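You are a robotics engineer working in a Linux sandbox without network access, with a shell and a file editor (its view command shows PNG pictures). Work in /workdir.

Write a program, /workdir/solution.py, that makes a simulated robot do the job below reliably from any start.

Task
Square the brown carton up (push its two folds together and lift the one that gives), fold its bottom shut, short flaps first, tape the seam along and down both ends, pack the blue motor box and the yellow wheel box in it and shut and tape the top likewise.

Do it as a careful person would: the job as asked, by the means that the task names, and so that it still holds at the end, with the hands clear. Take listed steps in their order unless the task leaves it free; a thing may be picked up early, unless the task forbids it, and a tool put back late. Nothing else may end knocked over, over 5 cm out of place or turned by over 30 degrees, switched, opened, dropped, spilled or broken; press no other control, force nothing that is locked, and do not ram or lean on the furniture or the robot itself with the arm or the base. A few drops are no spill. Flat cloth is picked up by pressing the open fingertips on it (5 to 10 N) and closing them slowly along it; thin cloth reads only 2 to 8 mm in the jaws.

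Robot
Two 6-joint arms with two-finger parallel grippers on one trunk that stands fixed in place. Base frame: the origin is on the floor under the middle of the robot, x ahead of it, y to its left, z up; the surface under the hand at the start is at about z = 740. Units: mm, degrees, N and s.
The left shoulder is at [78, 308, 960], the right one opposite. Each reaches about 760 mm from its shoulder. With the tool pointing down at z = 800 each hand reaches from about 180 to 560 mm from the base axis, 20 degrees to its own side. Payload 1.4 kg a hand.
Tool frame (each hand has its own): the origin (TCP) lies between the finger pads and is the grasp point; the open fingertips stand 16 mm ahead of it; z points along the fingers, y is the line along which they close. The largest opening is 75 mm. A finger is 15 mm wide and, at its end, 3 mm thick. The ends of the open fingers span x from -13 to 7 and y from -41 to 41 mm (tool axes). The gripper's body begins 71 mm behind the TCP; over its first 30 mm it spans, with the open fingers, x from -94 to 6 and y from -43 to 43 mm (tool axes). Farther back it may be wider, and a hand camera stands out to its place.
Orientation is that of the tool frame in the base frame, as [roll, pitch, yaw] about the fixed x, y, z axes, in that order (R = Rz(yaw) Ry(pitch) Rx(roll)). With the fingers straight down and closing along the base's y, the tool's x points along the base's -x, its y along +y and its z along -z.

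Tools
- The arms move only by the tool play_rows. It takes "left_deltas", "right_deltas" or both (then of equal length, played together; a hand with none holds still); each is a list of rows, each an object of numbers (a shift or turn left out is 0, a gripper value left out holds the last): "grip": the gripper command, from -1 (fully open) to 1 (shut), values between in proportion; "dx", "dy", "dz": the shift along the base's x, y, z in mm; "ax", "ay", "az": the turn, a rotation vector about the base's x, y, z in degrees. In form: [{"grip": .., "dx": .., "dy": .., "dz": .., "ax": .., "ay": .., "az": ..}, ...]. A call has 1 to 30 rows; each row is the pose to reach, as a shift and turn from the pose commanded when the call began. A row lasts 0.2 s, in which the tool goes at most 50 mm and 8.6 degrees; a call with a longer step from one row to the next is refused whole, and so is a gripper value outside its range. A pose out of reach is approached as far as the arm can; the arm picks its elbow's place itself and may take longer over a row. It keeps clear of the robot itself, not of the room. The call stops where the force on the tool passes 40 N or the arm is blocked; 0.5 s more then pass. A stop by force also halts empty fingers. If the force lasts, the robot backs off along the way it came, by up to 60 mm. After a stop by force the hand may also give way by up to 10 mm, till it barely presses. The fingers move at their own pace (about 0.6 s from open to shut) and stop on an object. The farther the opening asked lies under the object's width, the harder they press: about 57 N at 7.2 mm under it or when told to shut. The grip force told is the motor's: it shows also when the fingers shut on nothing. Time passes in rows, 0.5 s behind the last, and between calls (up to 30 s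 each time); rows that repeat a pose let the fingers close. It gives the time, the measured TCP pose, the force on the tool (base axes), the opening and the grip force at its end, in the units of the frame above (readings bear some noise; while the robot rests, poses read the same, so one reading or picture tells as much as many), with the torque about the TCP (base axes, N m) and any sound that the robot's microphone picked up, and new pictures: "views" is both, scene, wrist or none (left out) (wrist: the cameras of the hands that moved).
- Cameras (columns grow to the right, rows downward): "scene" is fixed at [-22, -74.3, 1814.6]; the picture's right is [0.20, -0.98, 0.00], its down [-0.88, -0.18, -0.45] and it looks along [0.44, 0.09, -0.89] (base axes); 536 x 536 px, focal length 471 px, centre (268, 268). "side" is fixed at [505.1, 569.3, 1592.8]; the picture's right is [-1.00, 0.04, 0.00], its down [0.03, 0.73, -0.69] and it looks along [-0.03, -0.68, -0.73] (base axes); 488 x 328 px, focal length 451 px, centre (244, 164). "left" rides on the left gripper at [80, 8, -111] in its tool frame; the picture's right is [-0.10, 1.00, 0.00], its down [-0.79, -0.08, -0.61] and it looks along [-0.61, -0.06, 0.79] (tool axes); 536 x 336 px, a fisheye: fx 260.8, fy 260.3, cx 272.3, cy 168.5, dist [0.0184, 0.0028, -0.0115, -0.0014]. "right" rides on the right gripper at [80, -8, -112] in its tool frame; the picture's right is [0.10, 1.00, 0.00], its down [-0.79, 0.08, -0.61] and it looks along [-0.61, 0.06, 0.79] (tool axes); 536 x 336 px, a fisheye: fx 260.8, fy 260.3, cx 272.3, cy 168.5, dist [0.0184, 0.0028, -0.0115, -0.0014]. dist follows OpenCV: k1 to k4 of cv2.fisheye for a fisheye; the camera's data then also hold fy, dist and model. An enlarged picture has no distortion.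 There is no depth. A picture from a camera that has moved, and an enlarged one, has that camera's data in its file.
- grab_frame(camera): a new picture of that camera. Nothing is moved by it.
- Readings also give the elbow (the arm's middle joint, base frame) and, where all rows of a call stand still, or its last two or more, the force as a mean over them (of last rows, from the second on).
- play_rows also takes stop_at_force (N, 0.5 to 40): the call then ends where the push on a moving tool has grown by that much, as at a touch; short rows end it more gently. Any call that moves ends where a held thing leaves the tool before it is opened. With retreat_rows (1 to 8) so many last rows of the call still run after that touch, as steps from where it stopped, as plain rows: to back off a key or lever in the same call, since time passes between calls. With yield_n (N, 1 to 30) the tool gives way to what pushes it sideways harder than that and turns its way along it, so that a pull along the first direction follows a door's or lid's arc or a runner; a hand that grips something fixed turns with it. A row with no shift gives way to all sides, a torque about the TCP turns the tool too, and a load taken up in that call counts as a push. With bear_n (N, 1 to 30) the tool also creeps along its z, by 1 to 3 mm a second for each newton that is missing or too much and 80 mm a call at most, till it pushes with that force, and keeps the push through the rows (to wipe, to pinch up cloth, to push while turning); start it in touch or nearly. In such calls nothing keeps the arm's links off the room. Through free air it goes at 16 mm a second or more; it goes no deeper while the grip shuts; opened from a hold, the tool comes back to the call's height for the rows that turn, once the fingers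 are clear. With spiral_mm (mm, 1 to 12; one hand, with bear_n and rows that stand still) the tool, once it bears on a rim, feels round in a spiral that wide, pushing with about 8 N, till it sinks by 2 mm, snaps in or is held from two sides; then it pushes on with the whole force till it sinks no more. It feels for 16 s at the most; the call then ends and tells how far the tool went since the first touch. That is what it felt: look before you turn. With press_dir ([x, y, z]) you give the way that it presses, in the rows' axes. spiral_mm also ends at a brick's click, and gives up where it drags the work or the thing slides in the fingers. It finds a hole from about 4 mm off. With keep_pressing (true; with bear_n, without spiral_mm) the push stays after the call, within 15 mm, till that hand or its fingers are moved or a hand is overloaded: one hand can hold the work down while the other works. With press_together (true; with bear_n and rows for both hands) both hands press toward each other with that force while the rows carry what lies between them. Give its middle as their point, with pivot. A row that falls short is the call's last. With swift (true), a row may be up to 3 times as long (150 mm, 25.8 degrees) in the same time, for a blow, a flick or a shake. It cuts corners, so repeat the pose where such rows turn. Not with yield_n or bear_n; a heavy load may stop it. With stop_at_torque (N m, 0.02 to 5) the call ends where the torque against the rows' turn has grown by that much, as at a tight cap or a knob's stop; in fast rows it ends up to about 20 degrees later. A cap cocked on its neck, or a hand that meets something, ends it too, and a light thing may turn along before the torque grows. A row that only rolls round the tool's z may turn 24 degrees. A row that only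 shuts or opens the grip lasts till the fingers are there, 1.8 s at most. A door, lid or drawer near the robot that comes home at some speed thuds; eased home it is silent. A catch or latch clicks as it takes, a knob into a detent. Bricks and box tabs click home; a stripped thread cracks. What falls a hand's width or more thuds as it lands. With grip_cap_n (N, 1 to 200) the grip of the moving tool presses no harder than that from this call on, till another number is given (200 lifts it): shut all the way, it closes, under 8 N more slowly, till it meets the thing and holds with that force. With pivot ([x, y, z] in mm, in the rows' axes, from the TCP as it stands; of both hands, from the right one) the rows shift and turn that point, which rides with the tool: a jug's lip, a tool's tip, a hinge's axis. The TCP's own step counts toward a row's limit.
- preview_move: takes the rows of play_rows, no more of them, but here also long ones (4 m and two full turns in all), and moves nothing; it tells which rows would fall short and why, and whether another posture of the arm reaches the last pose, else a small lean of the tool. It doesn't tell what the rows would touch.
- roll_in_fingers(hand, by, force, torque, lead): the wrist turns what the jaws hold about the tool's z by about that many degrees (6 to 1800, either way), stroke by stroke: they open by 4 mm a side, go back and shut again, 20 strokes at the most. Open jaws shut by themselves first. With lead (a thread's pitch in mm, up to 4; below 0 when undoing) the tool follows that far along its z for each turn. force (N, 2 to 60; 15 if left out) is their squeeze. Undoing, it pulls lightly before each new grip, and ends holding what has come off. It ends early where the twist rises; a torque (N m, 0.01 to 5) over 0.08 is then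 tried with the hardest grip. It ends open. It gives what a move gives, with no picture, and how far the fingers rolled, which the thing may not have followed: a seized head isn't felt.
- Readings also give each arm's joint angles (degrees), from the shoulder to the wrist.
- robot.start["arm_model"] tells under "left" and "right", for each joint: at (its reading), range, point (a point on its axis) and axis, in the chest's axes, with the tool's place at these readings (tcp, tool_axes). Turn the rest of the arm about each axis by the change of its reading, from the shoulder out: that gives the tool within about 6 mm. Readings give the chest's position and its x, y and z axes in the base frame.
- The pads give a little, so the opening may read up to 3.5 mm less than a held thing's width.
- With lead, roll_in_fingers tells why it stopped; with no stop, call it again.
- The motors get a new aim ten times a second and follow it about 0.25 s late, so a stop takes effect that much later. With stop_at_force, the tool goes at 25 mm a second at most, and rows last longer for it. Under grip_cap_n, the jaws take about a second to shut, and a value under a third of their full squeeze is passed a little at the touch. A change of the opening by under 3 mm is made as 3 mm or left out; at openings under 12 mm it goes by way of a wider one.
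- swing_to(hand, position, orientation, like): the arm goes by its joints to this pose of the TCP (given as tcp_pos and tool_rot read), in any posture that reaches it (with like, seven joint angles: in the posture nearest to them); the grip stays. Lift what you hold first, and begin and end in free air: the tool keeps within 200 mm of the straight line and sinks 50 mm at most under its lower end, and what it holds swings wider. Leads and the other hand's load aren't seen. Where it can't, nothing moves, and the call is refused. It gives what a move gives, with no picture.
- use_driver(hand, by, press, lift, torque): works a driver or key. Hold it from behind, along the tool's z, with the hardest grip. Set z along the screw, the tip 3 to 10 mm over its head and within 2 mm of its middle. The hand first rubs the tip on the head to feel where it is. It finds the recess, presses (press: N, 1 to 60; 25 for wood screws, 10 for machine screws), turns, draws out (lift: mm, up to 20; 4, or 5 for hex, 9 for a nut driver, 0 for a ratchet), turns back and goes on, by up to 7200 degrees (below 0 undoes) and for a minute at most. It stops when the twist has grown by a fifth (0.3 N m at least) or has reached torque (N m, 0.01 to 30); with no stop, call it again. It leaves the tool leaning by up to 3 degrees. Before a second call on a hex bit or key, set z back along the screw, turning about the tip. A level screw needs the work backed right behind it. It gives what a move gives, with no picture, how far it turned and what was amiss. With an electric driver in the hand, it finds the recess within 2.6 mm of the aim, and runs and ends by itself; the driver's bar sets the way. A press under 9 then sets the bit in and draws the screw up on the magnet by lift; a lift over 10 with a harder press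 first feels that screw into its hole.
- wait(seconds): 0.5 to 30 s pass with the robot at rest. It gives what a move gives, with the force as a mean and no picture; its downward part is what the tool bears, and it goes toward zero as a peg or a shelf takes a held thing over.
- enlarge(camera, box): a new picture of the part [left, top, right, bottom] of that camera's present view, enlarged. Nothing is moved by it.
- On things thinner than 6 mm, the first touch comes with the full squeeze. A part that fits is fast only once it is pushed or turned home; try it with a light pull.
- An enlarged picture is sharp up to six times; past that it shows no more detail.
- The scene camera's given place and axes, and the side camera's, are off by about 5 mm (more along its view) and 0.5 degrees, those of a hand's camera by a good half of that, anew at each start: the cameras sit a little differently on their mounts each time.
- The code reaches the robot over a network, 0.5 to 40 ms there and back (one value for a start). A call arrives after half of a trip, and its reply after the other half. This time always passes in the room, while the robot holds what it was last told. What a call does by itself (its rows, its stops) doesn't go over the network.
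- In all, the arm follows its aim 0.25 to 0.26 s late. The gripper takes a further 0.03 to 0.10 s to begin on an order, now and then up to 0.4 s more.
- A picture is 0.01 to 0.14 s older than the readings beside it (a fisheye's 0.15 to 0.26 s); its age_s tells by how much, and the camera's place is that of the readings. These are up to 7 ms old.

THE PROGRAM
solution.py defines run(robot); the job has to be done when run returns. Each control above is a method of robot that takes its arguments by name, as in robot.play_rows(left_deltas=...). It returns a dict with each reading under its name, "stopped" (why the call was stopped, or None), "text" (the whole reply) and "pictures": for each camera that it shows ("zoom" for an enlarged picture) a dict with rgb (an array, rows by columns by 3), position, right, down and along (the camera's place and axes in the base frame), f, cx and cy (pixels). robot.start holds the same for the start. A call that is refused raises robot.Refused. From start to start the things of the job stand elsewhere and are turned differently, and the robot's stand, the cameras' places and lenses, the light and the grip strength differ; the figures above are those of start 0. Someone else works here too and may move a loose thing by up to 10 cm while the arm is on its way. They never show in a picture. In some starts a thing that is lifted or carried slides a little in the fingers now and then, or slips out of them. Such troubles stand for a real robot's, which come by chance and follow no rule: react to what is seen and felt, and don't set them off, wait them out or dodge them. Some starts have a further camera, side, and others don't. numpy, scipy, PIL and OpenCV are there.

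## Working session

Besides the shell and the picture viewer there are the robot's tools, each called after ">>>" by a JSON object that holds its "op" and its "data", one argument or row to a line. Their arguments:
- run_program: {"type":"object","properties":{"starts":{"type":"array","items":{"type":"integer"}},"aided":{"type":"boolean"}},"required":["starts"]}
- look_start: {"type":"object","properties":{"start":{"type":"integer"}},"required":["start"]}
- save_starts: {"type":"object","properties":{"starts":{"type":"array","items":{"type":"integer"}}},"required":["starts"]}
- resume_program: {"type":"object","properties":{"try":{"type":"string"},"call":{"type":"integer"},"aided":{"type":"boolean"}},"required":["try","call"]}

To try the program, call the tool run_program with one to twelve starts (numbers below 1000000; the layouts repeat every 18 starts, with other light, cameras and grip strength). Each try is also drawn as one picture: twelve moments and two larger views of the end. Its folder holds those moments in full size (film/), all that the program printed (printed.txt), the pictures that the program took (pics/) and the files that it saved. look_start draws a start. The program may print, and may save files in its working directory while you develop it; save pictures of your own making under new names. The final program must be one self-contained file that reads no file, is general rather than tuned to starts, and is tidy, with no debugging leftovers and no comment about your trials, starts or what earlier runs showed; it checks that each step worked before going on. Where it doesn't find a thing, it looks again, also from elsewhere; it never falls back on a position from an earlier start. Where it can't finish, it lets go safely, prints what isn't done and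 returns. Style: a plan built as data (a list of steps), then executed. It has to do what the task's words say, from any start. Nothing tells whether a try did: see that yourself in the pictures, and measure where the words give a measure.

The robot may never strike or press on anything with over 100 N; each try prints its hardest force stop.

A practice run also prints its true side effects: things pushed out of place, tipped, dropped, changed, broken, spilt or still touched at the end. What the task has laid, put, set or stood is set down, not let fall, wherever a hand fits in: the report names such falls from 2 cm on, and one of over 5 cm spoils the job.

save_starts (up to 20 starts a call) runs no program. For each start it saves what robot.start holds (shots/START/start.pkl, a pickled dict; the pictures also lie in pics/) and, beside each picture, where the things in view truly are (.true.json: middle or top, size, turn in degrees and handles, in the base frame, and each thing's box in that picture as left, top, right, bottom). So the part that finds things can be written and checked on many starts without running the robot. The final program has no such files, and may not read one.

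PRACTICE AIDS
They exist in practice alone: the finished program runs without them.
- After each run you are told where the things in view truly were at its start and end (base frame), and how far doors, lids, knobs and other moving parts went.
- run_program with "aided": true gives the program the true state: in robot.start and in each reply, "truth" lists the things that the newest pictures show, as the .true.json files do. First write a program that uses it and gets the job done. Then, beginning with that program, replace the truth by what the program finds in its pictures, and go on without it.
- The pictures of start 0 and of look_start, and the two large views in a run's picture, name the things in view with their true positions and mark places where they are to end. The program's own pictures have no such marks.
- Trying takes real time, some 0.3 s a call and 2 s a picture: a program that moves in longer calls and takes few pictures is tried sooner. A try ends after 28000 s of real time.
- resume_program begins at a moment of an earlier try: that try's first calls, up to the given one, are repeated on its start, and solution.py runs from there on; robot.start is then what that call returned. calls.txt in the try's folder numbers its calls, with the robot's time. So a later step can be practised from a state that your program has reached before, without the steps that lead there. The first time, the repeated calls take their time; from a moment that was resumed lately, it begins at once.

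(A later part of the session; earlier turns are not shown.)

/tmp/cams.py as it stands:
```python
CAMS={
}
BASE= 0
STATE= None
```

```bash
cd /workdir && sed -n 1,300p src/70_job.py
```

```text
# ---------------------------------------------------------------------------------------------- job

REST = {'left': vec(-6, -4, 106, 78, 90, -6), 'right': vec(-38, 0, 104, 76, 90, -38)}


class Body:
    """Knows where the things are, and moves the arms among them."""

    def __init__(self, robot):
        self.hands = Hands(robot)
        self.eyes = Eyes(self.hands)
        self.bench = self.carton = self.gun = None
        self.boxes = {}
        self.load = {hand: () for hand in SIDE}
        self.rest = dict(REST)
        self.unsure = []

    def room(self, *without):
        things = [self.bench, self.gun, *self.boxes.values()]
        return TRUNK + self.unsure + [solid for thing in things for solid in (thing.bulk() if thing else ())
                                      if not any(thing is other for other in without)]

    def around(self, hand):
        """All that a hand has to keep clear of on its way."""
        other = OTHER[hand]
        return self.room() + (self.carton.bulk() if self.carton else []) \
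            + arm_solids(other, self.hands.q(other), self.hands.width(other))

    def travel(self, goals, least=-3):
        """Brings the hands through free air to their joint angles, one after the other."""
        hands = self.hands
        goals = {hand: q for hand, q in goals.items() if np.abs(q - hands.q(hand)).max() > 0.3}
        room = self.room() + (self.carton.bulk() if self.carton else [])
        options = []
        for order in (list(goals), list(goals)[::-1]):
            q = {hand: hands.q(hand) for hand in SIDE}
            legs = []
            for hand in order:
                other = arm_solids(OTHER[hand], q[OTHER[hand]], hands.width(OTHER[hand]))
                legs.append((hand, *route(hand, q[hand], goals[hand], room + other, hands.width(hand), self.load[hand])))
                q[hand] = goals[hand]
            options.append((min((clear for _, _, clear in legs), default=99), legs))
            if options[-1][0] > 12 or len(goals) < 2:
                break
        clear, legs = max(options, key=lambda option: option[0])
        if clear < 8: self.log('route', round(clear))  #dev
        if clear < least:
            raise Trouble('no free way for the arm')
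        for hand, path, _ in legs:
            hands.follow({hand: path[2::2]}, pace=35)

    def withdraw(self, hands=SIDE):
        self.travel({hand: self.rest[hand] for hand in hands}, least=-60)

    def start(self, strokes, width=None):
        """Sets the jaws and goes to the first station of the strokes."""
        self.log('margins', {hand[0]: (round(s.margin), round(s.cost)) for hand, s in strokes.items()})  #dev
        if min(stroke.margin for stroke in strokes.values()) < -3:
            raise Trouble('the hands cannot reach there')
        if width is not None:
            self.hands.jaws(strokes, width)
        self.travel({hand: stroke.q[0] for hand, stroke in strokes.items()})

    def play(self, strokes, first, last=None, pace=10, rest=0):
        self.hands.follow({hand: stroke.q[first:last] for hand, stroke in strokes.items()}, pace, rest)

    def look(self, *names):
        self.hands.wait(0.5)
        return self.eyes.look(*names)

    def peep(self, hand, points, facing=UP):
        """A picture of some points, taken by a hand from a posture that suits."""
        self.travel({hand: viewpoint(hand, self.rest[hand], self.around(hand), points, facing)})
        return self.look(hand)

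    def find(self, name, thing, pictures):
        """Finds a thing anywhere on the table: in the given pictures, or else in new ones, patch by patch."""
        turns = range(-80, 81, 16) if thing.paint == 'card' else range(0, 360 if thing.paint == 'red' else 180, 20)
        patches = [block(self.bench.at(along), self.bench.yaw, 300, 450, 0) for along in (-400, 400, -130, 130)]
        for attempt in range(7):
            match = seek(pictures, self.bench, thing._replace(yaw=self.bench.yaw), turns)
            self.said('seek ' + name, match)  #dev
            if match.good:
                return match.thing
            if match.likely and attempt % 2 == 0:
                points = np.vstack(match.thing.parts())
            elif patches:
                points = outline([patches.pop(0)])
            else:
                break
            hand = min(SIDE, key=lambda hand: radius(hand, points.mean(0)) + 1000 * len(self.load[hand]))
            pictures = pictures + self.peep(hand, points)
            self.withdraw([hand])
        raise Trouble(f'the {name} is nowhere to be seen')

    def spot(self, name, thing, hand):
        """Looks for a small thing under a hand, and all over the table if it is not there."""
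        pictures = self.look(hand, 'scene')
        turns = range(-40, 41, 20) if thing.paint == 'red' else range(-90, 90, 30)
        match = locate(pictures[:1], thing, turns=turns)
        self.said(name, match)  #dev
        return match.thing if match.good else self.find(name, thing, pictures)

    def inspect(self, *others):
        """Looks at the carton from three sides. It is taken to be as last known, or as one of the others."""
        self.withdraw()
        self.pictures = self.look('scene', *SIDE)
        match = choose(self.pictures, [self.carton, *others])
        self.said('carton', match)  #dev
        if not match.good:
            raise Trouble('the carton does not look as it should')
        self.carton = match.thing
        return self.carton

    def approach(self, plan, width):
        """Goes to the start of the strokes that plan gives, and makes sure that the carton is still there."""
        for _ in range(4):
            known = self.carton
            strokes = plan()
            self.start(strokes, width)
            self.said('still', locate(self.look('scene', *SIDE), known), quiet=True)  #dev
            if same_place(locate(self.look('scene', *SIDE), known).thing, known):
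                return strokes
            if same_place(self.inspect(), known):
                self.start(strokes, width)
                return strokes
        raise Trouble('the carton does not stay where it is')


class Job(Body):
    # ---- getting ready

    def find_table(self):
        """Raises the arms, one after the other, till the scene camera sees the leaflet on the table."""
        hands = self.hands
        for hand in ('right', 'left'):
            q = hands.q(hand)
            raised = vec(q[0], -15, 95, 78, 90, q[5])
            aside = vec(-38, -15, 95, 78, 90, -38) if hand == 'right' else raised
            hands.follow({hand: [*np.linspace(q, raised, 4)[1:], *np.linspace(raised, aside, 5)[1:]]}, 35, rest=2)
            scene, left, right = self.look('scene', *SIDE)
            board, likeness = find_board(scene)
            if likeness > 0.2:
                self.bench = find_bench([(scene, 1), (left, 0.5), (right, 0.5)], board)
                self.unsure = [block(self.bench.at(), self.bench.yaw, 1300, 700, 130)]
                return
        raise Trouble('the table with the leaflet is nowhere to be seen')

    def calibrate(self):
        """Shows the leaflet to both hands from many sides, and works out the errors of joints and cameras."""
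        hands, eyes = self.hands, self.eyes
        for count in (9, 10, 11):
            self.withdraw(['left'])
            self.travel({'right': vec(-38, -15, 95, 78, 90, -38)}, least=-60)
            shots = [eyes.shoot('scene')]
            scene = eyes.develop(*shots[0])
            board = find_board(scene)[0]
            self.bench = self.bench._replace(board=board)
            zoom = eyes.zoom(scene, board.spot(vec(-215, 215, -215, 215), vec(-5, -5, 310, 310)))
            master = Print(zoom, board, (np.abs(Print.RIGHT) < 205) & (np.abs(Print.HEIGHT - 150) < 145))
            sightings = []
            for hand in SIDE:
                for q in varied_views(hand, hands.q(hand), self.around(hand), board, count):
                    with contextlib.suppress(Trouble):
                        self.travel({hand: q}, least=15)
                        hands.wait(1)
                        shots.append(eyes.shoot(hand))
                        pixels = master.follow(Print(eyes.develop(*shots[-1]), board))
                        if pixels:
                            sightings.append(Sighting(hand, shots[-1][2][hand][0], shots[-1][1], *pixels))
                self.withdraw([hand])
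            self.log('sightings', [sum(s.hand == hand for s in sightings) for hand in SIDE])  #dev
            if min(sum(sighting.hand == hand for sighting in sightings) for hand in SIDE) >= 6:
                found = adjust(board, zoom.camera, sightings)
                self.log('miss %.2f' % found.miss, *(np.round(v, 1).tolist() for v in (found.scene, *found.offsets.values())))  #dev
                if found.miss < 0.9:
                    OFFSETS.update(found.offsets)
                    eyes.askew, eyes.seats = found.scene, found.seats
                    self.pictures = [eyes.develop(*shot) for shot in shots]
                    return
        raise Trouble("the hands' pictures of the leaflet do not agree")

    def survey(self):
        """Finds the things, and settles where the work is to be done."""
        board = find_board(self.pictures[0])[0]
        self.bench = find_bench([(picture, 0.2 if k else 1) for k, picture in enumerate(self.pictures)], board)
        self.withdraw()
        pictures = self.look('scene', *SIDE) + self.pictures[1:]
        self.carton = self.find('carton', Sleeve(0 * UP, 0, 2), pictures)
        self.boxes = {name: self.find(name, box, pictures) for name, box in BOXES.items()}
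        self.gun = self.gun_home = self.find('tape gun', Gun(0 * UP, 0), pictures)
        self.unsure = []
        room = TRUNK + self.bench.bulk()
        self.work, self.tape_yaw, self.hold = work_place(room, self.bench)
        upright = Carton(self.work, square_yaw(self.work), 'top')
        standing = upright._replace(end='bottom').bulk()
        busy = [block(self.work + UP * TABLE, yaw, 520, 400, 700) for yaw in (45, 135)]
        self.rest = {hand: viewpoint(hand, REST[hand], room + busy, corners(standing[0]), stay=0.06) for hand in SIDE}
        self.packings = {name: packing_grips(room, upright, box, k == 0) for k, (name, box) in enumerate(self.boxes.items())}
        staying = [box for name, box in self.boxes.items() if self.packable(name)]
        self.opening = opening_place(self.room(*self.boxes.values()), self.bench, self.work, self.carton, staying)
        self.log('W', self.work[:2], round(self.tape_yaw), self.hold[0], 'O', self.opening.centre[:2], round(self.opening.yaw))  #dev

    def needed(self):
        """The patches of table that the work still takes."""
        patches = [block(self.work + UP * TABLE, yaw, 440, 185, 300) for yaw in (0, 45, 90, 135)]
        if isinstance(self.carton, Sleeve):
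            parked = gun_place(self.room(self.gun, *self.boxes.values()), self.bench, self.work, self.gun, self.hold)
            patches += [elbow_room(self.opening)] + [solid for pose in between(self.carton, self.opening)
                                                     + between(self.gun, parked) for solid in pose.bulk()]
        return patches

    def packable(self, name):
        box = self.boxes[name]
        return best_packing(self.room(box), box, self.packings[name]) is not None

    def clear_boxes(self):
        """Moves the boxes, nearest first, till each is out of the way and can be packed from where it is."""
        needed = self.needed()
        for name in sorted(self.boxes, key=lambda name: radius('right', self.boxes[name].centre)):
            for hops in range(5):
                if self.packable(name) and not in_the_way(self.boxes[name], needed):
                    break
                if hops == 4:
                    raise Trouble(f'found no good place for the {name}')
                self.hop(name, needed)

    def hop(self, name, needed):
        def plan(box):
            return best_hop(self.room(box) + self.carton.bulk(), self.bench, box, needed, self.packings[name])

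        _, grip, goal = self.take_box(name, plan)
        self.log('hop', name, tuple(grip), goal.centre[:2], round(goal.yaw))  #dev
        lay = {grip.hand: grasp_stroke(self.room(), goal, grip)}
        self.travel({grip.hand: lay[grip.hand].q[-1]})
        self.hands.follow({grip.hand: lay[grip.hand].q[3:1:-1]}, 8, rest=1)
        self.let_go(grip.hand, WIDEST)
        self.hands.follow({grip.hand: lay[grip.hand].q[1::-1]}, 15)
        self.boxes[name] = self.spot(name, goal, grip.hand)
        self.withdraw([grip.hand])

    def take_box(self, name, plan):
        """Picks a box up by the plan that is made for it; its second part is the hold."""
        for _ in range(6):
            box = self.boxes[name]
            chosen = plan(box)
            if chosen is None:
                self.nudge(name)
                continue
            grip = chosen[1]
            self.withdraw([OTHER[grip.hand]])
            self.start({grip.hand: grasp_stroke(self.room(box), box, grip)}, WIDEST)
            self.boxes[name] = seen = self.spot(name, box, grip.hand)
            if same_place(seen, box, 25, 12):
                break
        else:
            raise Trouble(f'the {name} cannot be grasped')
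        grasp = {grip.hand: grasp_stroke(self.room(seen), seen, grip)}
        self.play(grasp, 0, 3, rest=1)
        self.hands.jaws([grip.hand], 0, grip_cap_n=25)
        self.play(grasp, 3)
        self.st('lifted', [grip.hand])  #dev
        if abs(self.hands.width(grip.hand) - seen.lengths[1]) > 12:
            raise Trouble(f'the {name} is not in the hand')
        del self.boxes[name]
        self.load[grip.hand] = grip.load(seen)
        return chosen

    def nudge(self, name):
        """Turns a box that lies too far and too much across for the jaws."""
        def plan(hand):
            return nudge_stroke(self.room(self.boxes[name]) + self.carton.bulk(), self.boxes[name], hand)

        hand = min(SIDE, key=lambda hand: plan(hand)[0].cost)
        self.withdraw([OTHER[hand]])
        self.start({hand: plan(hand)[0]}, 0)
        self.boxes[name] = self.spot(name, self.boxes[name], hand)
        stroke, turned = plan(hand)
        self.log('nudge', name, hand, turned.centre[:2], round(turned.yaw))  #dev
        self.start({hand: stroke})
        self.play({hand: stroke}, 1, pace=6)
        self.boxes[name] = self.spot(name, turned, hand)

    def let_go(self, hand, width):
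        self.hands.jaws([hand], width)
        self.load[hand] = ()

    # ---- from the flat carton to a standing one

    def slide(self):
        """Slides the flat carton to where both hands reach its folds."""
        hands = self.hands
        for _ in range(5):
            flat = self.inspect()
            if same_place(flat, self.opening, 22, 4):
                return
            strokes = self.approach(lambda: slide_strokes(self.room(), self.carton, self.opening), 0)
            self.play(strokes, 1, 2)
            last = len(next(iter(strokes.values())).q) - 2
            trims = {hand: 0 * UP for hand in strokes}
```

```bash
cd /workdir && sed -n 300,560p src/70_job.py; cat dev/head.py; cat dev/mk2.sh; cat dev/dry2.py; cat dev/dryall.sh
```

```text
            trims = {hand: 0 * UP for hand in strokes}
            for k in [2, *range(2, last + 1), last, last]:
                hands.follow({hand: moved(hand, s.q[k], trims[hand]) for hand, s in strokes.items()}, 8, rest=2)
                for hand, s in strokes.items():
                    behind = (s.at[k] - hands.place(hand, s.point)) * FLAT
                    trims[hand] = trims[hand] + 0.7 * behind + 0.7 * (hands.lag(hand)[2] - 4.5) * UP
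                self.st('slide', strokes)  #dev
            hands.relax(strokes)
            self.play(strokes, -1)
            self.carton = self.opening
        raise Trouble('the flat carton does not slide')

    def square_up(self, height=10.5, force=22):
        """Pushes the two folds together, lifts the right one and carries it over till the carton stays square."""
        hands = self.hands
        hands.jaws(['left'], 0)
        hands.jaws(['right'], WIDEST)
        strokes = self.approach(lambda: {'left': anvil_stroke(self.room(), self.carton, force),
                                         'right': raise_stroke(self.room(), self.carton, force)}, None)
        anvil, lift = strokes['left'], strokes['right']
        self.play(strokes, 1, 3, pace=6, rest=2)
        self.st('table')  #dev
        along = self.carton.along
        wanted = hands.place('right', PAD_EDGE)[2] + height
        trim = 0 * UP
        for _ in range(16):
            hands.follow({'right': moved('right', lift.q[3], trim)}, 6, rest=2)
            tip = hands.place('right', PAD_EDGE)
            if -dot(hands.lag('right'), along) > 10:
                break
            trim = trim + 5 * along + 0.8 * (wanted - tip[2]) * UP
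        else:
            raise Trouble('the finger missed the fold')
        self.log('h %.1f after %d' % (tip[2] - wanted + height, _))  #dev
        trim = along * dot(tip - lift.at[4], along) + UP * (wanted - TABLE - 11)
        lift = lift._replace(q=moved('right', lift.q, trim))
        hands.follow({'left': anvil.q[3:7], 'right': lift.q[4:8]}, 6, rest=2)
        self.log('span', round(dot(hands.place('left', anvil.point) - hands.place('right', PAD_EDGE), along), 1)); self.st('push'); self.peek()  #dev
        hands.follow({'left': anvil.q[7], 'right': lift.q[8]}, 8)
        relief = 0.0
        for k, (angle, _, _) in enumerate(RAISING[1:], 9):
            spoke = mix(-along, UP, angle)
            hands.follow({'right': moved('right', lift.q[k], relief * UP)}, 8, rest=1)
            relief += max(dot(hands.lag('right'), spoke) - 4, 0)
            if angle == 102:
                self.play({'left': anvil}, 8)
        self.carton = self.carton._replace(angle=135)
        self.st('over relief %.0f' % relief); self.peek()  #dev
        hands.wait(10)
        hands.follow({'right': moved('right', lift.q[-3:], relief * UP)}, 12)
        self.carton = self.carton._replace(angle=92)
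        if abs(self.inspect(*(self.carton._replace(angle=angle) for angle in (2, 20, 45, 70, 82, 102))).angle - 92) > 15:
            raise Trouble('the carton did not stay square')

    def swing(self, plan, end):
        """Pinches the carton between two finger tips and lifts it, so that it swings round."""
        strokes = self.approach(lambda: plan(self.room(), self.carton, self.work), 0)
        self.play(strokes, 1, 4, pace=6, rest=2)
        self.play(strokes, 4, 6, pace=6, rest=8)
        self.st('hanging'); self.peek()  #dev
        self.play(strokes, 6, -2, pace=6, rest=2)
        self.play(strokes, -2)
        before, self.carton = self.carton, Carton(self.work, square_yaw(self.work), end)
        if self.inspect(before)[2:] != (end, 0, 0):
            raise Trouble('the carton did not swing round')

    def stand_up(self):
        self.swing(stand_strokes, 'bottom')

    def turn_over(self):
        self.bring(square_yaw(self.work), 30)
        self.swing(flip_strokes, 'top')

    def bring(self, yaw, within):
        """Turns the standing carton to a yaw, and shifts it to within some distance of the work place."""
        for _ in range(7):
            goal = self.carton._replace(centre=self.work, yaw=yaw)
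            if same_place(self.carton, goal, within, 4):
                return
            turning = abs(self.carton.yaw - yaw) >= 4 and size(self.carton.centre - self.work) < 40
            plan = couple_strokes if turning else shove_strokes
            self.log(plan.__name__)  #dev
            self.play(self.approach(lambda: plan(self.room(), self.carton, goal), 0), 1)
            self.carton = goal if turning else goal._replace(yaw=self.carton.yaw)
            self.inspect()
        raise Trouble('the carton does not come to its place')

    # ---- flaps and tape

    def fold_short(self):
        self.bring(square_yaw(self.work), 30)
        strokes = self.approach(lambda: short_strokes(self.room(), self.carton), 40)
        self.play(strokes, 1, len(SHORT_FOLD), pace=8)
        self.st('short'); self.peek()  #dev
        self.hands.wait(10)
        self.play(strokes, len(SHORT_FOLD), pace=15)
        self.carton = self.carton._replace(short=80)
        self.inspect()
        self.log('short', flap_angles(views_of(self.pictures, self.carton, 60), self.carton, 'short').tolist())  #dev

    def fold_long(self):
        self.bring(self.tape_yaw, 14)
        folded = len(LONG_FOLD)
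        if self.carton.end == 'bottom':
            strokes = self.approach(lambda: {hand: long_stroke(self.room(), self.carton, hand) for hand in SIDE}, 0)
            self.play(strokes, 1, folded - 1, pace=8)
        else:
            self.hands.jaws(['left'], 50)
            self.hands.jaws(['right'], 0)
            strokes = self.approach(lambda: {'left': hold_stroke(self.room(), self.carton),
                                             'right': long_stroke(self.room(), self.carton, 'right', 80)}, None)
            hold = strokes['left'].q
            self.hands.follow({'left': hold[1:4]}, 8)
            self.hands.follow({'left': hold[4:], 'right': strokes['right'].q[1:folded]}, 6)
            self.st('right long'); self.peek()  #dev
            self.hands.follow({'left': hold[2::-1]}, 15)
            strokes['left'] = long_stroke(self.room(), self.carton, 'left', 60)
            self.start({'left': strokes['left']}, 0)
            self.play({'left': strokes['left']}, 1, folded - 1, pace=6)
        self.st('long'); self.peek()  #dev
        self.hands.wait(10)
        self.play(strokes, folded, pace=15)
        self.carton = self.carton._replace(short=90, long=53)
        self.inspect()
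        self.log('long', flap_angles(views_of(self.pictures, self.carton, 60), self.carton, 'long').tolist())  #dev

    def look_at_gun(self, plan, width):
        """Goes to the start of the stroke that plan gives for the gun, and plans it anew for what the hand sees."""
        for _ in range(3):
            self.start({'right': plan()}, width)
            before, self.gun = self.gun, self.spot('tape gun', self.gun, 'right')
            if same_place(self.gun, before, 25, 10):
                return {'right': plan()}
        raise Trouble('the tape gun does not stay where it is')

    def drag_gun(self, goal):
        drag = self.look_at_gun(lambda: drag_stroke(self.room(self.gun), self.gun, goal), 50)
        self.play(drag, 0, 3, pace=8, rest=1)
        self.hands.jaws(['right'], 0, grip_cap_n=200)
        self.st('boss', ['right'])  #dev
        self.play(drag, 3, -1, pace=8, rest=1)
        self.hands.jaws(['right'], 50)
        self.play(drag, -1, pace=15)
        self.gun = self.spot('tape gun', goal, 'right')

    def take_gun(self):
        if gun_stroke(self.room(self.gun), self.gun, self.hold).margin < 8:
            self.drag_gun(gun_place(self.room(self.gun), self.bench, self.work, self.gun, self.hold))
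        self.play(self.look_at_gun(lambda: gun_stroke(self.room(self.gun), self.gun, self.hold), 45), 0, rest=1)
        self.hands.jaws(['right'], 0, grip_cap_n=200)
        self.gun_rest, self.gun, self.load['right'] = self.gun, None, self.hold.load
        self.hands.follow({'right': gun_stroke(self.room(), self.gun_rest, self.hold, True).q[1::-1]}, 12)
        self.st('gun', ['right'])  #dev

    def lay_gun_down(self):
        held, free = (gun_stroke(self.room(), self.gun_rest, self.hold, held).q for held in (True, False))
        self.travel({'right': held[0]}, least=-60)
        self.hands.follow({'right': [held[1], held[2], free[2]]}, 8, rest=1)
        self.let_go('right', 45)
        self.hands.follow({'right': free[1::-1]}, 15)
        self.gun = self.spot('tape gun', self.gun_rest, 'right')

    def tape(self):
        """The left hand holds the long flaps down while the right one draws the gun over the seam."""
        hands = self.hands
        self.take_gun()
        shut = self.carton._replace(long=90)
        straddle, beside = ({'left': stroke} for stroke in steady_strokes(self.room(), shut))
        self.start(straddle, WIDEST)
        self.play(straddle, 1, 4, pace=8)
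        self.carton = shut
        self.st('steady'); self.peek()  #dev
        tape = {'right': tape_stroke(self.room(), shut, self.hold)}
        self.start(tape)
        self.play(tape, 1, 4, pace=6, rest=2)
        self.st('far wall'); self.peek()  #dev
        self.play(tape, 4, len(TAPE_FAR), pace=6)
        self.st('lid'); self.peek()  #dev
        self.play(straddle, 4)
        hands.jaws(['left'], 0)
        self.play(beside, 0, 3)
        self.st('beside'); self.peek()  #dev
        self.play(tape, len(TAPE_FAR), -len(TAPE_CUT), pace=6)
        self.st('near wall'); self.peek()  #dev
        self.play(tape, -len(TAPE_CUT), pace=6)
        self.st('cut'); self.peek()  #dev
        self.play(beside, 3)
        self.withdraw(['left'])
        self.lay_gun_down()
        self.inspect(self.carton._replace(long=53))
        self.log('long', flap_angles(views_of(self.pictures, self.carton, 60), self.carton, 'long').tolist(), hands.heard)  #dev
        hands.heard = ''
        self.peep('right', outline([block(self.carton.lid - 124 * self.carton.along - 30 * UP, self.carton.yaw, 1, 100, 0)]), -self.carton.along); self.withdraw()  #dev

    def pack(self, name):
        first = len(self.boxes) == len(BOXES)

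        def plan(box):
            room = self.room(box)
            return best_packing(room + self.carton.bulk(), box, packing_grips(room, self.carton, box, first))

        width = self.boxes[name].lengths[1]
        _, grip, _, stroke = self.take_box(name, plan)
        self.log('pack', name, tuple(grip))  #dev
        pack = {grip.hand: stroke}
        self.start(pack)
        self.play(pack, 1, 6)
        self.st('down', [grip.hand])  #dev
        self.let_go(grip.hand, width + 10)
        if first:
            self.play(pack, 6, 7)
            self.hands.jaws([grip.hand], 0)
        self.play(pack, 6 + first)
        self.inspect()

    def return_gun(self):
        self.drag_gun(self.gun_home)
        self.withdraw()


PLAN = [
    ('find the table', Job.find_table),
    ('calibrate the arms and cameras', Job.calibrate),
    ('find the things', Job.survey),
    ('clear the work place', Job.clear_boxes),
    ('bring the flat carton within reach', Job.slide),
    ('square the carton up', Job.square_up),
    ('stand it with its bottom up', Job.stand_up),
    ('fold the short bottom flaps', Job.fold_short),
    ('fold the long bottom flaps', Job.fold_long),
    ('tape the bottom', Job.tape),
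    ('turn the carton over', Job.turn_over),
    ('pack the blue motor box', Job.pack, 'blue motor box'),
    ('pack the yellow wheel box', Job.pack, 'yellow wheel box'),
    ('fold the short top flaps', Job.fold_short),
    ('fold the long top flaps', Job.fold_long),
    ('tape the top', Job.tape),
    ('put the tape gun back', Job.return_gun),
]




# ===== dev =====
import json,traceback,time as _t,builtins
from PIL import Image
np.set_printoptions(precision=0,suppress=True,linewidth=170)
def print(*a,**k):
    with open('log.txt','a') as f: builtins.print(*a,**k,file=f)
def shout(*a): print(*a); builtins.print(*a)
def enc(x):
    if isinstance(x,tuple) and hasattr(x,'_fields'): return {'NT':type(x).__name__,'v':[enc(v) for v in x]}
    if isinstance(x,np.ndarray): return {'A':x.tolist()}
    if isinstance(x,dict): return {'D':[[k,enc(v)] for k,v in x.items()]}
    if isinstance(x,tuple): return {'T':[enc(v) for v in x]}
    if isinstance(x,list): return [enc(v) for v in x]
    if isinstance(x,np.generic): return x.item()
    if x is None or isinstance(x,(int,float,str,bool)): return x
    return None
def dec(x):
    if isinstance(x,list): return [dec(v) for v in x]
    if not isinstance(x,dict): return x
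    if 'NT' in x: return globals()[x['NT']](*dec(x['v']))
    if 'A' in x: return np.array(x['A'])
    if 'D' in x: return {k:dec(v) for k,v in x['D']}
    return tuple(dec(x['T']))
def jl(name,x):
    with open(name,'a') as f: f.write(json.dumps(x)+'\n')
class Count:
    def __init__(s,r): s.r=r; s.n=BASE; s.start=r.start; s.Refused=getattr(r,'Refused',Exception); s.T={}; s.all={}; s.tr(r.start)
    def tr(s,r):
        if r.get('pictures') and r.get('truth') is not None:
            T={t['name']:t for t in r['truth']}; s.T.update(T); s.all.update(T); jl('truth.jsonl',[s.n,list(r['pictures']),r['truth']])
    def __getattr__(s,k):
        f=getattr(s.r,k)
        def g(**kw):
            if k=='play_rows': s.T={}
            s.n+=1; r=f(**kw); s.tr(r); return r
        return g
def true_carton(T,prior):
    P=lambda n:vec(*T['brown carton'+n]['centre'])
    ang=[T[k]['now'] for k in('brown carton left wall','brown carton right wall') if k in T] or [180-T[k]['now'] for k in ('brown carton back wall',) if k in T]
    if not ang: return None
    ang=ang[0]; ins=T.get('brown carton inside')
    y=(T.get('brown carton') or ins or {'yaw':prior.yaw})['yaw']; yaw=prior.yaw+wrap(y-prior.yaw,180); a=heading(yaw)
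    if isinstance(prior,Sleeve):
        for n,off in (('',0),(' left wall',-120+85*cos(ang)),(' back wall',170*cos(ang)),(' right wall',120+85*cos(ang))):
            if 'brown carton'+n in T: return Sleeve(P(n)*FLAT+a*off,yaw,ang)
    pairs=[(P(u)+P(v))/2 for u,v in(('',' back wall'),(' left wall',' right wall')) if 'brown carton'+u in T and 'brown carton'+v in T]
    if not pairs and not ins: return None
    c=pairs[0]*FLAT if pairs else vec(*ins['top'][:2],0)
    f=lambda ns:np.mean([T[k]['now'] for k in (f'brown carton {n} {prior.end} flap' for n in ns) if k in T] or [-1])
    return Carton(c,yaw,prior.end,f(('left','right')),f(('front','back')))
def true_thing(T,th):
    if isinstance(th,(Sleeve,Carton)): return true_carton(T,th)
    t=T.get({'red':'red tape gun','blue':'blue motor box','yellow':'yellow wheel box'}[th.paint])
    return t and th._replace(centre=vec(*t['centre'][:2],0),yaw=th.yaw+wrap(t['yaw']-th.yaw,360 if th.paint=='red' else 180))
def angles(T):
    g=lambda *ns:'/'.join('%d'%T[k]['now'] if k in T else '-' for k in('brown carton '+n for n in ns))
    return f"w {g('left wall','right wall')} B {g('left bottom flap','right bottom flap','front bottom flap','back bottom flap')} T {g('left top flap','right top flap','front top flap','back top flap')} t{T.get('brown carton',{}).get('tilt','')}"
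HELP=True
class Eyes(Eyes):
    def shoot(s,name):
        r=super().shoot(name); jl('shots.jsonl',[s.hands.robot.n,name,enc(r[2])]); return r
class Dev(Job):
    def __init__(s,robot):
        s.r=Count(robot); super().__init__(s.r); s.k=0; s.S=[]; s.loud=True; s.pairs=[]; s.gauge=(0.,0*UP)
        if STATE:
            d=dec(STATE); s.hands.told=d.pop('told'); OFFSETS.update(d.pop('OFFSETS')); s.eyes.__dict__.update(d.pop('eyes_')); s.__dict__.update(d)
    def keep(s,step):
        d={k:v for k,v in s.__dict__.items() if k not in('r','hands','eyes','k','S','loud','pictures')}; d['told']=s.hands.told; d['step']=step
        d['eyes_']=dict(askew=s.eyes.askew,seats=s.eyes.seats); d['OFFSETS']=OFFSETS
        s.S.append((s.r.n,enc(d))); json.dump(s.S,open('state.json','w'))
    def log(s,*a):
        if a[0]!='margins' or s.loud or min(m for m,c in a[1].values())<3: print('  ',*a)
    def said(s,tag,m,quiet=False):
        th=m.thing; tr=true_thing(s.r.all if tag.startswith('seek') else s.r.T,th)
        o=f'  [{s.r.n}] {tag} {th.centre[:2]} {th.yaw:.0f} {[v if isinstance(v,str) else round(v) for v in th[2:]] if th.paint=="card" else ""} seen {m.seen:.2f} share {m.share:.2f}'
        if tr:
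            if tag.startswith('seek') and m.good and len(s.pairs)<4:
                s.pairs.append((tr.centre,th.centre))
                if len(s.pairs)==4:
                    A,B=np.array(s.pairs).transpose(1,0,2); a,b=A-A.mean(0),B-B.mean(0); w=float(atan2(np.cross(a,b)[:,2].sum(),(a*b).sum()))
                    s.gauge=(w,B.mean(0)-turn(UP*w)@A.mean(0)); print('   gauge %.1f'%w,(B-A).mean(0),'res',(B-A@turn(-UP*w)-s.gauge[1])[:,:2].tolist().__repr__()[:0],np.round(B-A@turn(-UP*w)-s.gauge[1])[:,:2].ravel())
            tr=tr._replace(centre=turn(UP*s.gauge[0])@tr.centre+s.gauge[1],yaw=tr.yaw+s.gauge[0])
            e=th.centre-tr.centre; o+=f' ERR {e[:2]} {th.yaw-tr.yaw:.1f}'+(' '+angles(s.r.T) if th.paint=='card' and not quiet else '')
            if size(e)>8 or abs(th.yaw-tr.yaw)>4: o+=' <<<'
        jl('said.jsonl',[s.r.n,tag,enc(m),enc(tr)])
        if not quiet or '<<<' in o or not m.good: print(o)
    def helped(s,what,call,prior,tol=15):
        try: got=call()
        except Trouble as e: got=None; print('   vision trouble',e)
        tr=true_thing(s.r.T,got or prior)
        if tr is None or not HELP:
            if got is None: raise Trouble('vision: '+what)
            return got
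        tr=tr._replace(centre=turn(UP*s.gauge[0])@tr.centre+s.gauge[1],yaw=tr.yaw+s.gauge[0])
        if got is None or size(got.centre-tr.centre)>tol or abs(got.yaw-tr.yaw)>7:
            shout('VISIONFAIL',s.r.n,what); return (got or prior)._replace(centre=tr.centre,yaw=tr.yaw)
        return got
    def inspect(s,*o):
        s.carton=s.helped('inspect',lambda:Job.inspect(s,*o),s.carton); return s.carton
    def spot(s,name,thing,hand): return s.helped('spot '+name,lambda:Job.spot(s,name,thing,hand),thing)
    def st(s,tag,hs=SIDE):
        o=f'  [{s.r.n}] {tag}'
        for h in hs:
            o+=f" |{h[0]} p{s.hands.place(h,0*UP)} e{s.hands.lag(h)} F{np.array(s.hands.read[h+'_contact_force'])} w{s.hands.width(h):.0f}"
        print(o,s.hands.heard)
    def peek(s,sz=500,force=False):
        if not (s.loud or force) or s.carton is None: return
        at=s.carton.centre+UP*840; c=CAMS.get('scene') or s.r.start['pictures'].get('scene')
        d=at-c['position']; z=d@c['along']; px=np.array([c['cx']+c['f']*(d@c['right'])/z,c['cy']+c['f']*(d@c['down'])/z])
        H,W=c.get('hw') or c['rgb'].shape[:2]; hs=min(sz/2*c['f']/z,H/2-1); px=np.clip(px,[hs,hs],[W-hs,H-hs])
        p=s.r.enlarge(camera='scene',box=[int(px[0]-hs),int(px[1]-hs),int(px[0]+hs),int(px[1]+hs)])['pictures']['zoom']
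        s.k+=1; Image.fromarray(p['rgb']).save(f'x{s.k:02d}.png')
        c=true_carton(s.r.T,s.carton)
        print(f'     x{s.k}',*(() if c is None else (c.centre[:2],round(c.yaw),angles(s.r.T))))
    def steps(s,last,loud=()):
        for k in range(getattr(s,'step',0),last):
            title,f,*a=PLAN[k]; s.keep(k); s.loud=k in loud; print(f'[{s.r.n}] {k} {title} t={s.hands.read.get("t",0):.0f}')
            try: getattr(s,f.__name__)(*a)
            except Exception as e:
                print(traceback.format_exc()[-900:]); shout('TROUBLE in',k,title,':',repr(e)); s.st('now'); s.peek(force=True); return
        s.keep(last); shout(f'[{s.r.n}] end t={s.hands.read.get("t",0):.0f}')
#!/bin/bash
# mk2.sh EXP [RUN CALL]: solution.py = src/*.py + dev/head.py + dev/EXP.py
cd /workdir
python3 - <<Q > /tmp/cams.py
import pickle,json,glob,os
state=None; call=int('0$3'); cams={}
if '$2':
    d=glob.glob('runs/$2_*')[0]; i=int(d.split('start')[1])
    state=[e for e in json.load(open(d+'/state.json')) if e[0]==call][-1][1]
    for c in ('scene','side'):
        for f in sorted(glob.glob(d+f'/pics/*{c}.json'))[:1]+glob.glob(f'shots/{i}/pics/*{c}.json')[:1]:
            cams.setdefault(c,json.load(open(f)))
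print('CAMS={')
for c,p in cams.items():
    print(repr(c),':dict(',','.join(f"{k}=np.array({p[k]})" for k in ('position','right','down','along')),f",f={p['f']},cx={p['cx']},cy={p['cy']},hw={(int(2*p['cy']),int(2*p['cx']))}),")
print('}')
print('BASE=',call); print('STATE=',state)
Q
cat src/*.py /tmp/cams.py dev/head.py > solution.py
if [ -f dev/$1.py ]; then cat dev/$1.py >> solution.py; else echo "def run(robot): Dev(robot).steps($1)" >> solution.py; fi
import sys,pickle,os,time
exec(open('/workdir/dev/dv2.py').read())
src=open('/workdir/solution.py').read(); os.chdir('/tmp'); exec(src); import builtins; print=builtins.print
class Mock:
    def __init__(s,i):
        s.start=pickle.load(open(f'/workdir/shots/{i}/start.pkl','rb')); s.st={k:v for k,v in s.start.items() if k!='pictures'}
    def play_rows(s,**kw):
        n=0
        for h in SIDE:
            if h+'_deltas' in kw:
                r=kw[h+'_deltas'][-1]; n=len(kw[h+'_deltas'])
                s.st[h+'_tcp_pos']=np.array(s.st[h+'_tcp_pos'])+[r[k] for k in('dx','dy','dz')]
                s.st[h+'_tool_rot']=Rotation.from_matrix(turn([r[k] for k in('ax','ay','az')])@Rotation.from_euler('xyz',s.st[h+'_tool_rot'],degrees=True).as_matrix()).as_euler('xyz',degrees=True)
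                if 'grip' in r: s.st[h+'_width']={25:50,200:23}.get(kw.get('grip_cap_n'),37.5*(1-r['grip']))
        s.st['t']+=0.2*n+0.5
        return {**s.st,'stopped':None,'text':''}
    def wait(s,seconds): s.st['t']+=seconds; return {**s.st,'stopped':None,'text':''}
class Dry(Dev):
    def find_table(s):
        s.L=layout(I); s.bench=s.L[0]; s.hands.follow({h:REST[h] for h in SIDE},35)
    def calibrate(s): s.pictures=[None]
    def look(s,*n): return [None]*len(n)
    def find(s,name,th,p): return {'carton':s.L[1],'tape gun':s.L[2],**s.L[3]}[name]
    def spot(s,name,th,h): return th
    def inspect(s,*o): s.withdraw(); return s.carton
    def peek(s,*a,**k): pass
    def st(s,*a,**k): pass
    def said(s,*a,**k): pass
    def log(s,*a):
        if VERB or a[0] in('route','W','hop','pack','nudge','shove_strokes') or a[0]=='margins' and min(m for m,c in a[1].values())<1: print('   ',*a)
find_board=lambda p:(layout(I)[0].board,1); find_bench=lambda p,b:layout(I)[0]
locate=lambda p,th,**k:Match(th,1,1,1); views_of=lambda *a,**k:[]; flap_angles=lambda *a:np.zeros((2,2))
print0=print
_lag=Hands.lag; Hands.lag=lambda s,h:vec(-11*cos(DRY.carton.yaw),-11*sin(DRY.carton.yaw),4.5) if sys._getframe(1).f_code.co_name=='square_up' else vec(0,0,4.5)
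VERB=len(sys.argv)>2
for I in eval(sys.argv[1] if len(sys.argv)>1 else '[9]'):
    print('=== start',I); t=time.time(); DRY=Dry(Mock(I))
    for k,(title,f,*a) in enumerate(PLAN):
        if VERB: print(k,title,round(DRY.hands.read['t']))
        try: getattr(DRY,f.__name__)(*a)
        except Trouble as e: print('  TROUBLE',k,title,e,traceback.format_exc().split('\n')[-8:-2:2] if VERB else ''); break
    print('dry %.0f s, robot %.0f s'%(time.time()-t,DRY.hands.read['t']))
#!/bin/bash
cd /workdir; bash dev/mk2.sh 17
python3 dev/dry2.py "${1:-[0,1,2,3,4,5,6,7,8]}" > /tmp/d1.txt 2>&1 &
python3 dev/dry2.py "${2:-[9,10,11,12,13,14,15,16,17]}" > /tmp/d2.txt 2>&1; wait
cat /tmp/d1.txt /tmp/d2.txt | sed 's/ motor box//; s/ wheel box//; s/  */ /g' | tr '\n' ';' | sed 's/=== /\n/g' | cut -c1-900
```

```bash
cd /workdir && bash dev/mk2.sh "17,loud=(5,9,15)" && cat dev/dv2.py && cat dev/ed.py && ls runs | tail -5
```

```text
import sys,pickle,json,glob,os,time
for _f in sorted(glob.glob('/workdir/src/*.py')): exec(compile(open(_f).read(),_f,'exec'))
from PIL import Image
_s=open('/workdir/dev/dv.py').read(); exec(_s[_s.index('from PIL'):])
exec(open('/workdir/dev/cam.py').read().replace('project(','proj('))
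TRUTHS=json.load(open('/workdir/dev/truths.json'))
def truth(i): return TRUTHS[str(i%18)]
def layout(i):
    T=truth(i); ins=T['brown carton inside']; yaw=ins['yaw']%180
    for n,off in (('brown carton',0),('brown carton left wall',-35),('brown carton back wall',170),('brown carton right wall',205)):
        if n in T: c=vec(*T[n]['centre'][:2],0)+heading(yaw)*off; break
    B={7:(740,-3,-87.5),9:(729,0,-90),17:(705,20,-90)}.get(i%18) or (*T['leaflet']['centre'][:2],T['leaflet']['yaw'])
    inward=heading(B[2]+90); board=Board(vec(B[0],B[1],0)-96*inward,B[2]+180); bench=Bench(board.at(0,-100)*FLAT,board.yaw,board)
    g=T['red tape gun']; gun=Gun(vec(*g['centre'][:2],0),g['yaw'])
    boxes={k:BOXES[k]._replace(centre=vec(*T[k]['centre'][:2],0),yaw=T[k]['yaw']) for k in BOXES}
    return bench,Sleeve(c,yaw,2),gun,boxes

np.set_printoptions(precision=1,suppress=True,linewidth=170)
def screens_of(r):
    S=[corners(TRUNK[0]._replace(half=TRUNK[0].half+12))]+[corners(s) for s in TRUNK[2:]]
    for h in SIDE:
        R=Rotation.from_euler('xyz',r[h+'_tool_rot'],degrees=True).as_matrix()
        S+=arm_parts(h,joints(h,np.array(r[h+'_tcp_pos']),R)[0],r[h+'_width'])
    return S
def shot(i,cam='scene'):
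    s=start(i); return Picture(s['pictures'][cam],screens_of(s))
def outl(im,cam,parts,col=(0,255,0)):
    for p in parts: cv2.polylines(im,[cv2.convexHull((np.clip(project(cam,p),-5000,5000)*16).astype(np.int32))],True,col,1,cv2.LINE_AA,4)
    return im
def runpics(d):
    """[(call, path, camera, truth dict, readings)] for pictures of a dev run"""
    L=[json.loads(l) for l in open(d+'/truth.jsonl')]; L=[l for l in L if l[0]>L[0][0] or len(l[1])==1]
    F=[f for f in sorted(glob.glob(d+'/pics/*.png')) if not os.path.basename(f).startswith('000')]
    out=[]
    for l,f in zip(L,F):
        assert l[1][0] in f,(l[:2],f)
        out.append((l[0],f,l[1][0],{t['name']:t for t in l[2]},{h+k:v for h in SIDE for k,v in zip(('_tcp_pos','_tool_rot','_width'),l[3][h])}))
    return out
def wristpic(f,i,width=75):
    cam=loadpic(f); h='left' if 'left' in f else 'right'; s=start(i); c0=s['pictures'][h]
    M=lambda c:np.column_stack([c['right'],c['down'],c['along']])
    R0=Rotation.from_euler('xyz',s[h+'_tool_rot'],degrees=True).as_matrix()
    R=M(cam)@M(c0).T@R0; tcp=cam['position']-R@(R0.T@(c0['position']-np.array(s[h+'_tcp_pos'])))
    return Picture(cam,arm_parts(h,joints(h,tcp,R)[0],width)),tcp,R
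from scipy.optimize import least_squares
def camM(c): return np.column_stack([c['right'],c['down'],c['along']])
def movecam(c,x):
    M=turn(x[3:6])@camM(c); return {**c,'position':c['position']+x[:3],'right':M[:,0],'down':M[:,1],'along':M[:,2]}
def truecam(c,things):
    obs=[]
    for t in things:
        if 'box' not in t or 'size' not in t or 'centre' not in t or t.get('tilt') or 'carton' in t['name']: continue
        P=corners(block(vec(*t['centre']),t['yaw'],*t['size']))
        d=unit(P-c['position'])@c['along']
        if d.min()>0.25: obs.append((P,vec(*t['box']),t['name']))
    def res(x):
        cc=movecam(c,x); r=[]
        for P,b,n in obs:
            px=project(cc,P)+0.5; r+=list(np.r_[px.min(0),px.max(0)]-b)
        return np.r_[r,x[:3]/20,x[3:]/5]
    if len(obs)<2: return None
    s=least_squares(res,np.zeros(6),loss='soft_l1'); cov=np.linalg.inv(s.jac.T@s.jac)*0.25
    return s.x,np.sqrt(np.diag(cov)),s.fun[:-6],[o[2] for o in obs]
OFFSETS.update({h:np.zeros(6) for h in SIDE})
def _dec(x):
    if isinstance(x,list): return [_dec(v) for v in x]
    if not isinstance(x,dict): return x
    if 'NT' in x: return globals()[x['NT']](*_dec(x['v']))
    if 'A' in x: return np.array(x['A'])
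    if 'D' in x: return {k:_dec(v) for k,v in x['D']}
    return tuple(_dec(x['T']))
class Run:
    """offline access to a dev run: .pic(call), .state, .said"""
    def __init__(s,d,cal=True):
        s.d=d=glob.glob(f'/workdir/runs/{d}*')[0] if not d.startswith('/') else d
        s.shots={n:(name,_dec(a)) for n,name,a in map(json.loads,open(d+'/shots.jsonl'))}
        s.states=[(n,_dec(e)) for n,e in json.load(open(d+'/state.json'))] if os.path.exists(d+'/state.json') else []
        s.said=[(n,t,_dec(m),_dec(tr)) for n,t,m,tr in map(json.loads,open(d+'/said.jsonl'))] if os.path.exists(d+'/said.jsonl') else []
        s.eyes=Eyes(None); s.cal=s.states[-1][1] if cal and s.states else None; s.use()
        F=[f for f in sorted(glob.glob(d+'/pics/*.png'),key=lambda f:int(os.path.basename(f).split('_')[0])) if not os.path.basename(f).startswith('000') and 'zoom' not in f]
        s.files=dict(zip(s.shots,F))
    def use(s):
        if s.cal: OFFSETS.update(s.cal['OFFSETS']); s.eyes.__dict__.update(s.cal['eyes_'])
        else: OFFSETS.update({h:np.zeros(6) for h in SIDE})
    def raw(s,n):
        name,arms=s.shots[n]; assert name in s.files[n],(name,s.files[n]); return name,loadpic(s.files[n]),arms
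    def pic(s,n): s.use(); return s.eyes.develop(*s.raw(n))
    def before(s,n,k=3): return [s.pic(m) for m in [m for m in s.shots if m<=n][-k:]]
def masked(p,parts=()):
    im=p.camera['rgb'].copy(); im[p.layers[...,3]<0.5]//=2; im[...,2][p.layers[...,3]<0.5]+=60
    return outl(im,p.camera,parts)
def viewpic(v,parts):
    e=v.evidence; im=np.dstack([128+127*np.maximum(e,0)-100*np.maximum(-e,0)]+[128-100*np.abs(e)]*2).astype(np.uint8).copy()
    return outl(im,v.camera,parts)
def sub(p,*pairs):
    p='/workdir/'+p; s=open(p).read()
    for a,b in zip(pairs[::2],pairs[1::2]):
        assert s.count(a)==1,(p,a,s.count(a)); s=s.replace(a,b)
    open(p,'w').write(s)
def cut(p,a,b,new):
    p='/workdir/'+p; s=open(p).read(); assert s.count(a)==1,(a,s.count(a)); i=s.index(a); j=s.index(b,i+1) if b else len(s); open(p,'w').write(s[:i]+new+s[j:])
064_start44
064_start49
064_start6
064_start7
064_start8
```

>>> {"op": "run_program", "data": {
  "starts": [0],
  "aided": true
}}

```text
start 0: the program ran to its end; ended at 453 s after 219 calls; force stops 0; side effects: none; picture: runs/065_start0/film.png
truly, at the start (base frame, mm): brown carton middle [511.0, -171.0, 742.0], turned -136.0 degrees; blue motor box middle [668.0, -21.0, 764.0], turned -43.0 degrees; brown carton inside top [480.0, -139.0, 828.0], turned -136.0 degrees; yellow wheel box middle [592.0, 81.0, 760.0], turned -133.0 degrees; red tape gun middle [183.0, -499.0, 769.0], turned -27.0 degrees; brown carton right wall middle [365.0, -315.0, 745.0], turned to 2.0 degrees (shut 90.0, open 0.0); brown carton right top flap middle [428.0, -379.0, 745.0], turned to -0.0 degrees (shut 90.0, open 0.0); brown carton back wall middle [390.0, -290.0, 752.0], turned to 178.0 degrees (shut 90.0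, open 0.0); brown carton right bottom flap middle [302.0, -250.0, 745.0], turned to -0.0 degrees (shut 90.0, open 0.0); brown carton back top flap middle [455.0, -357.0, 752.0], turned to 0.0 degrees (shut 90.0, open 0.0); brown carton back bottom flap middle [324.0, -223.0, 752.0], turned to 0.0 degrees (shut 90.0, open 0.0)
truly, at the end (base frame, mm): brown carton middle [437.0, -97.0, 876.0], turned -86.0 degrees; blue motor box middle [424.0, -567.0, 764.0], turned -58.0 degrees; brown carton inside top [524.0, -91.0, 921.0], turned -86.0 degrees; yellow wheel box middle [175.0, -722.0, 760.0], turned 105.0 degrees; red tape gun middle [183.0, -499.0, 769.0], turned -27.0 degrees; brown carton right bottom flap middle [532.0, -228.0, 966.0], turned to -0.0 degrees (shut 90.0, open 0.0); brown carton right wall middle [532.0, -228.0, 876.0], turned to 79.7 degrees (shut 90.0, open 0.0); brown carton front bottom flap middle [437.0, -97.0, 970.0], turned to 0.2 degrees (shut 90.0, open 0.0); brown carton left bottom flap middle [515.0, 15.0, 966.0], turned to 0.3 degrees (shut 90.0, open 0.0); brown carton right top flap middle [532.0, -228.0, 787.0], turned to -0.1 degrees (shut 90.0, open 0.0); brown carton left wall middle [515.0, 15.0, 876.0], turned to 79.7 degrees (shut 90.0, open 0.0); brown carton front top flap middle [438.0, -97.0, 783.0], turned to 1.1 degrees (shut 90.0, open 0.0); leaflet middle [669.0, -372.0, 873.0], turned -132.0 degrees; brown carton left top flap middle [515.0, 15.0, 787.0], turned to 0.0 degrees (shut 90.0, open 0.0); brown carton back bottom flap middle [610.0, -115.0, 970.0], turned to -0.0 degrees (shut 90.0, open 0.0)
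truly, parts that move: brown carton right wall turns from 90 (shut) to 0 (open) degrees: 2 at the start, 2 to 135.1 on the way, 79.7 at the end; brown carton right top flap turns from 90 (shut) to 0 (open) degrees: -0 at the start, -0.1 to -0 on the way, -0.1 at the end; brown carton back wall turns from 90 (shut) to 0 (open) degrees: 178 at the start, 45 to 178 on the way, 100.3 at the end; brown carton right bottom flap turns from 90 (shut) to 0 (open) degrees: -0 at the start, -0 to -0 on the way, -0 at the end; brown carton back top flap turns from 90 (shut) to 0 (open) degrees: 0 at the start, 0 to 0.9 on the way, 0.9 at the end; brown carton back bottom flap turns from 90 (shut) to 0 (open) degrees: 0 at the start, 0 to 0 on the way, -0 at the end; brown carton left bottom flap turns from 90 (shut) to 0 (open) degrees: 0 at the start, 0 to 0.4 on the way, 0.3 at the end; brown carton front bottom flap turns from 90 (shut) to 0 (open) degrees: 0 at the start, 0 to 0.2 on the way, 0.2 at the end
TROUBLE in 7 fold the short bottom flaps : Trouble('the hands cannot reach there')
```

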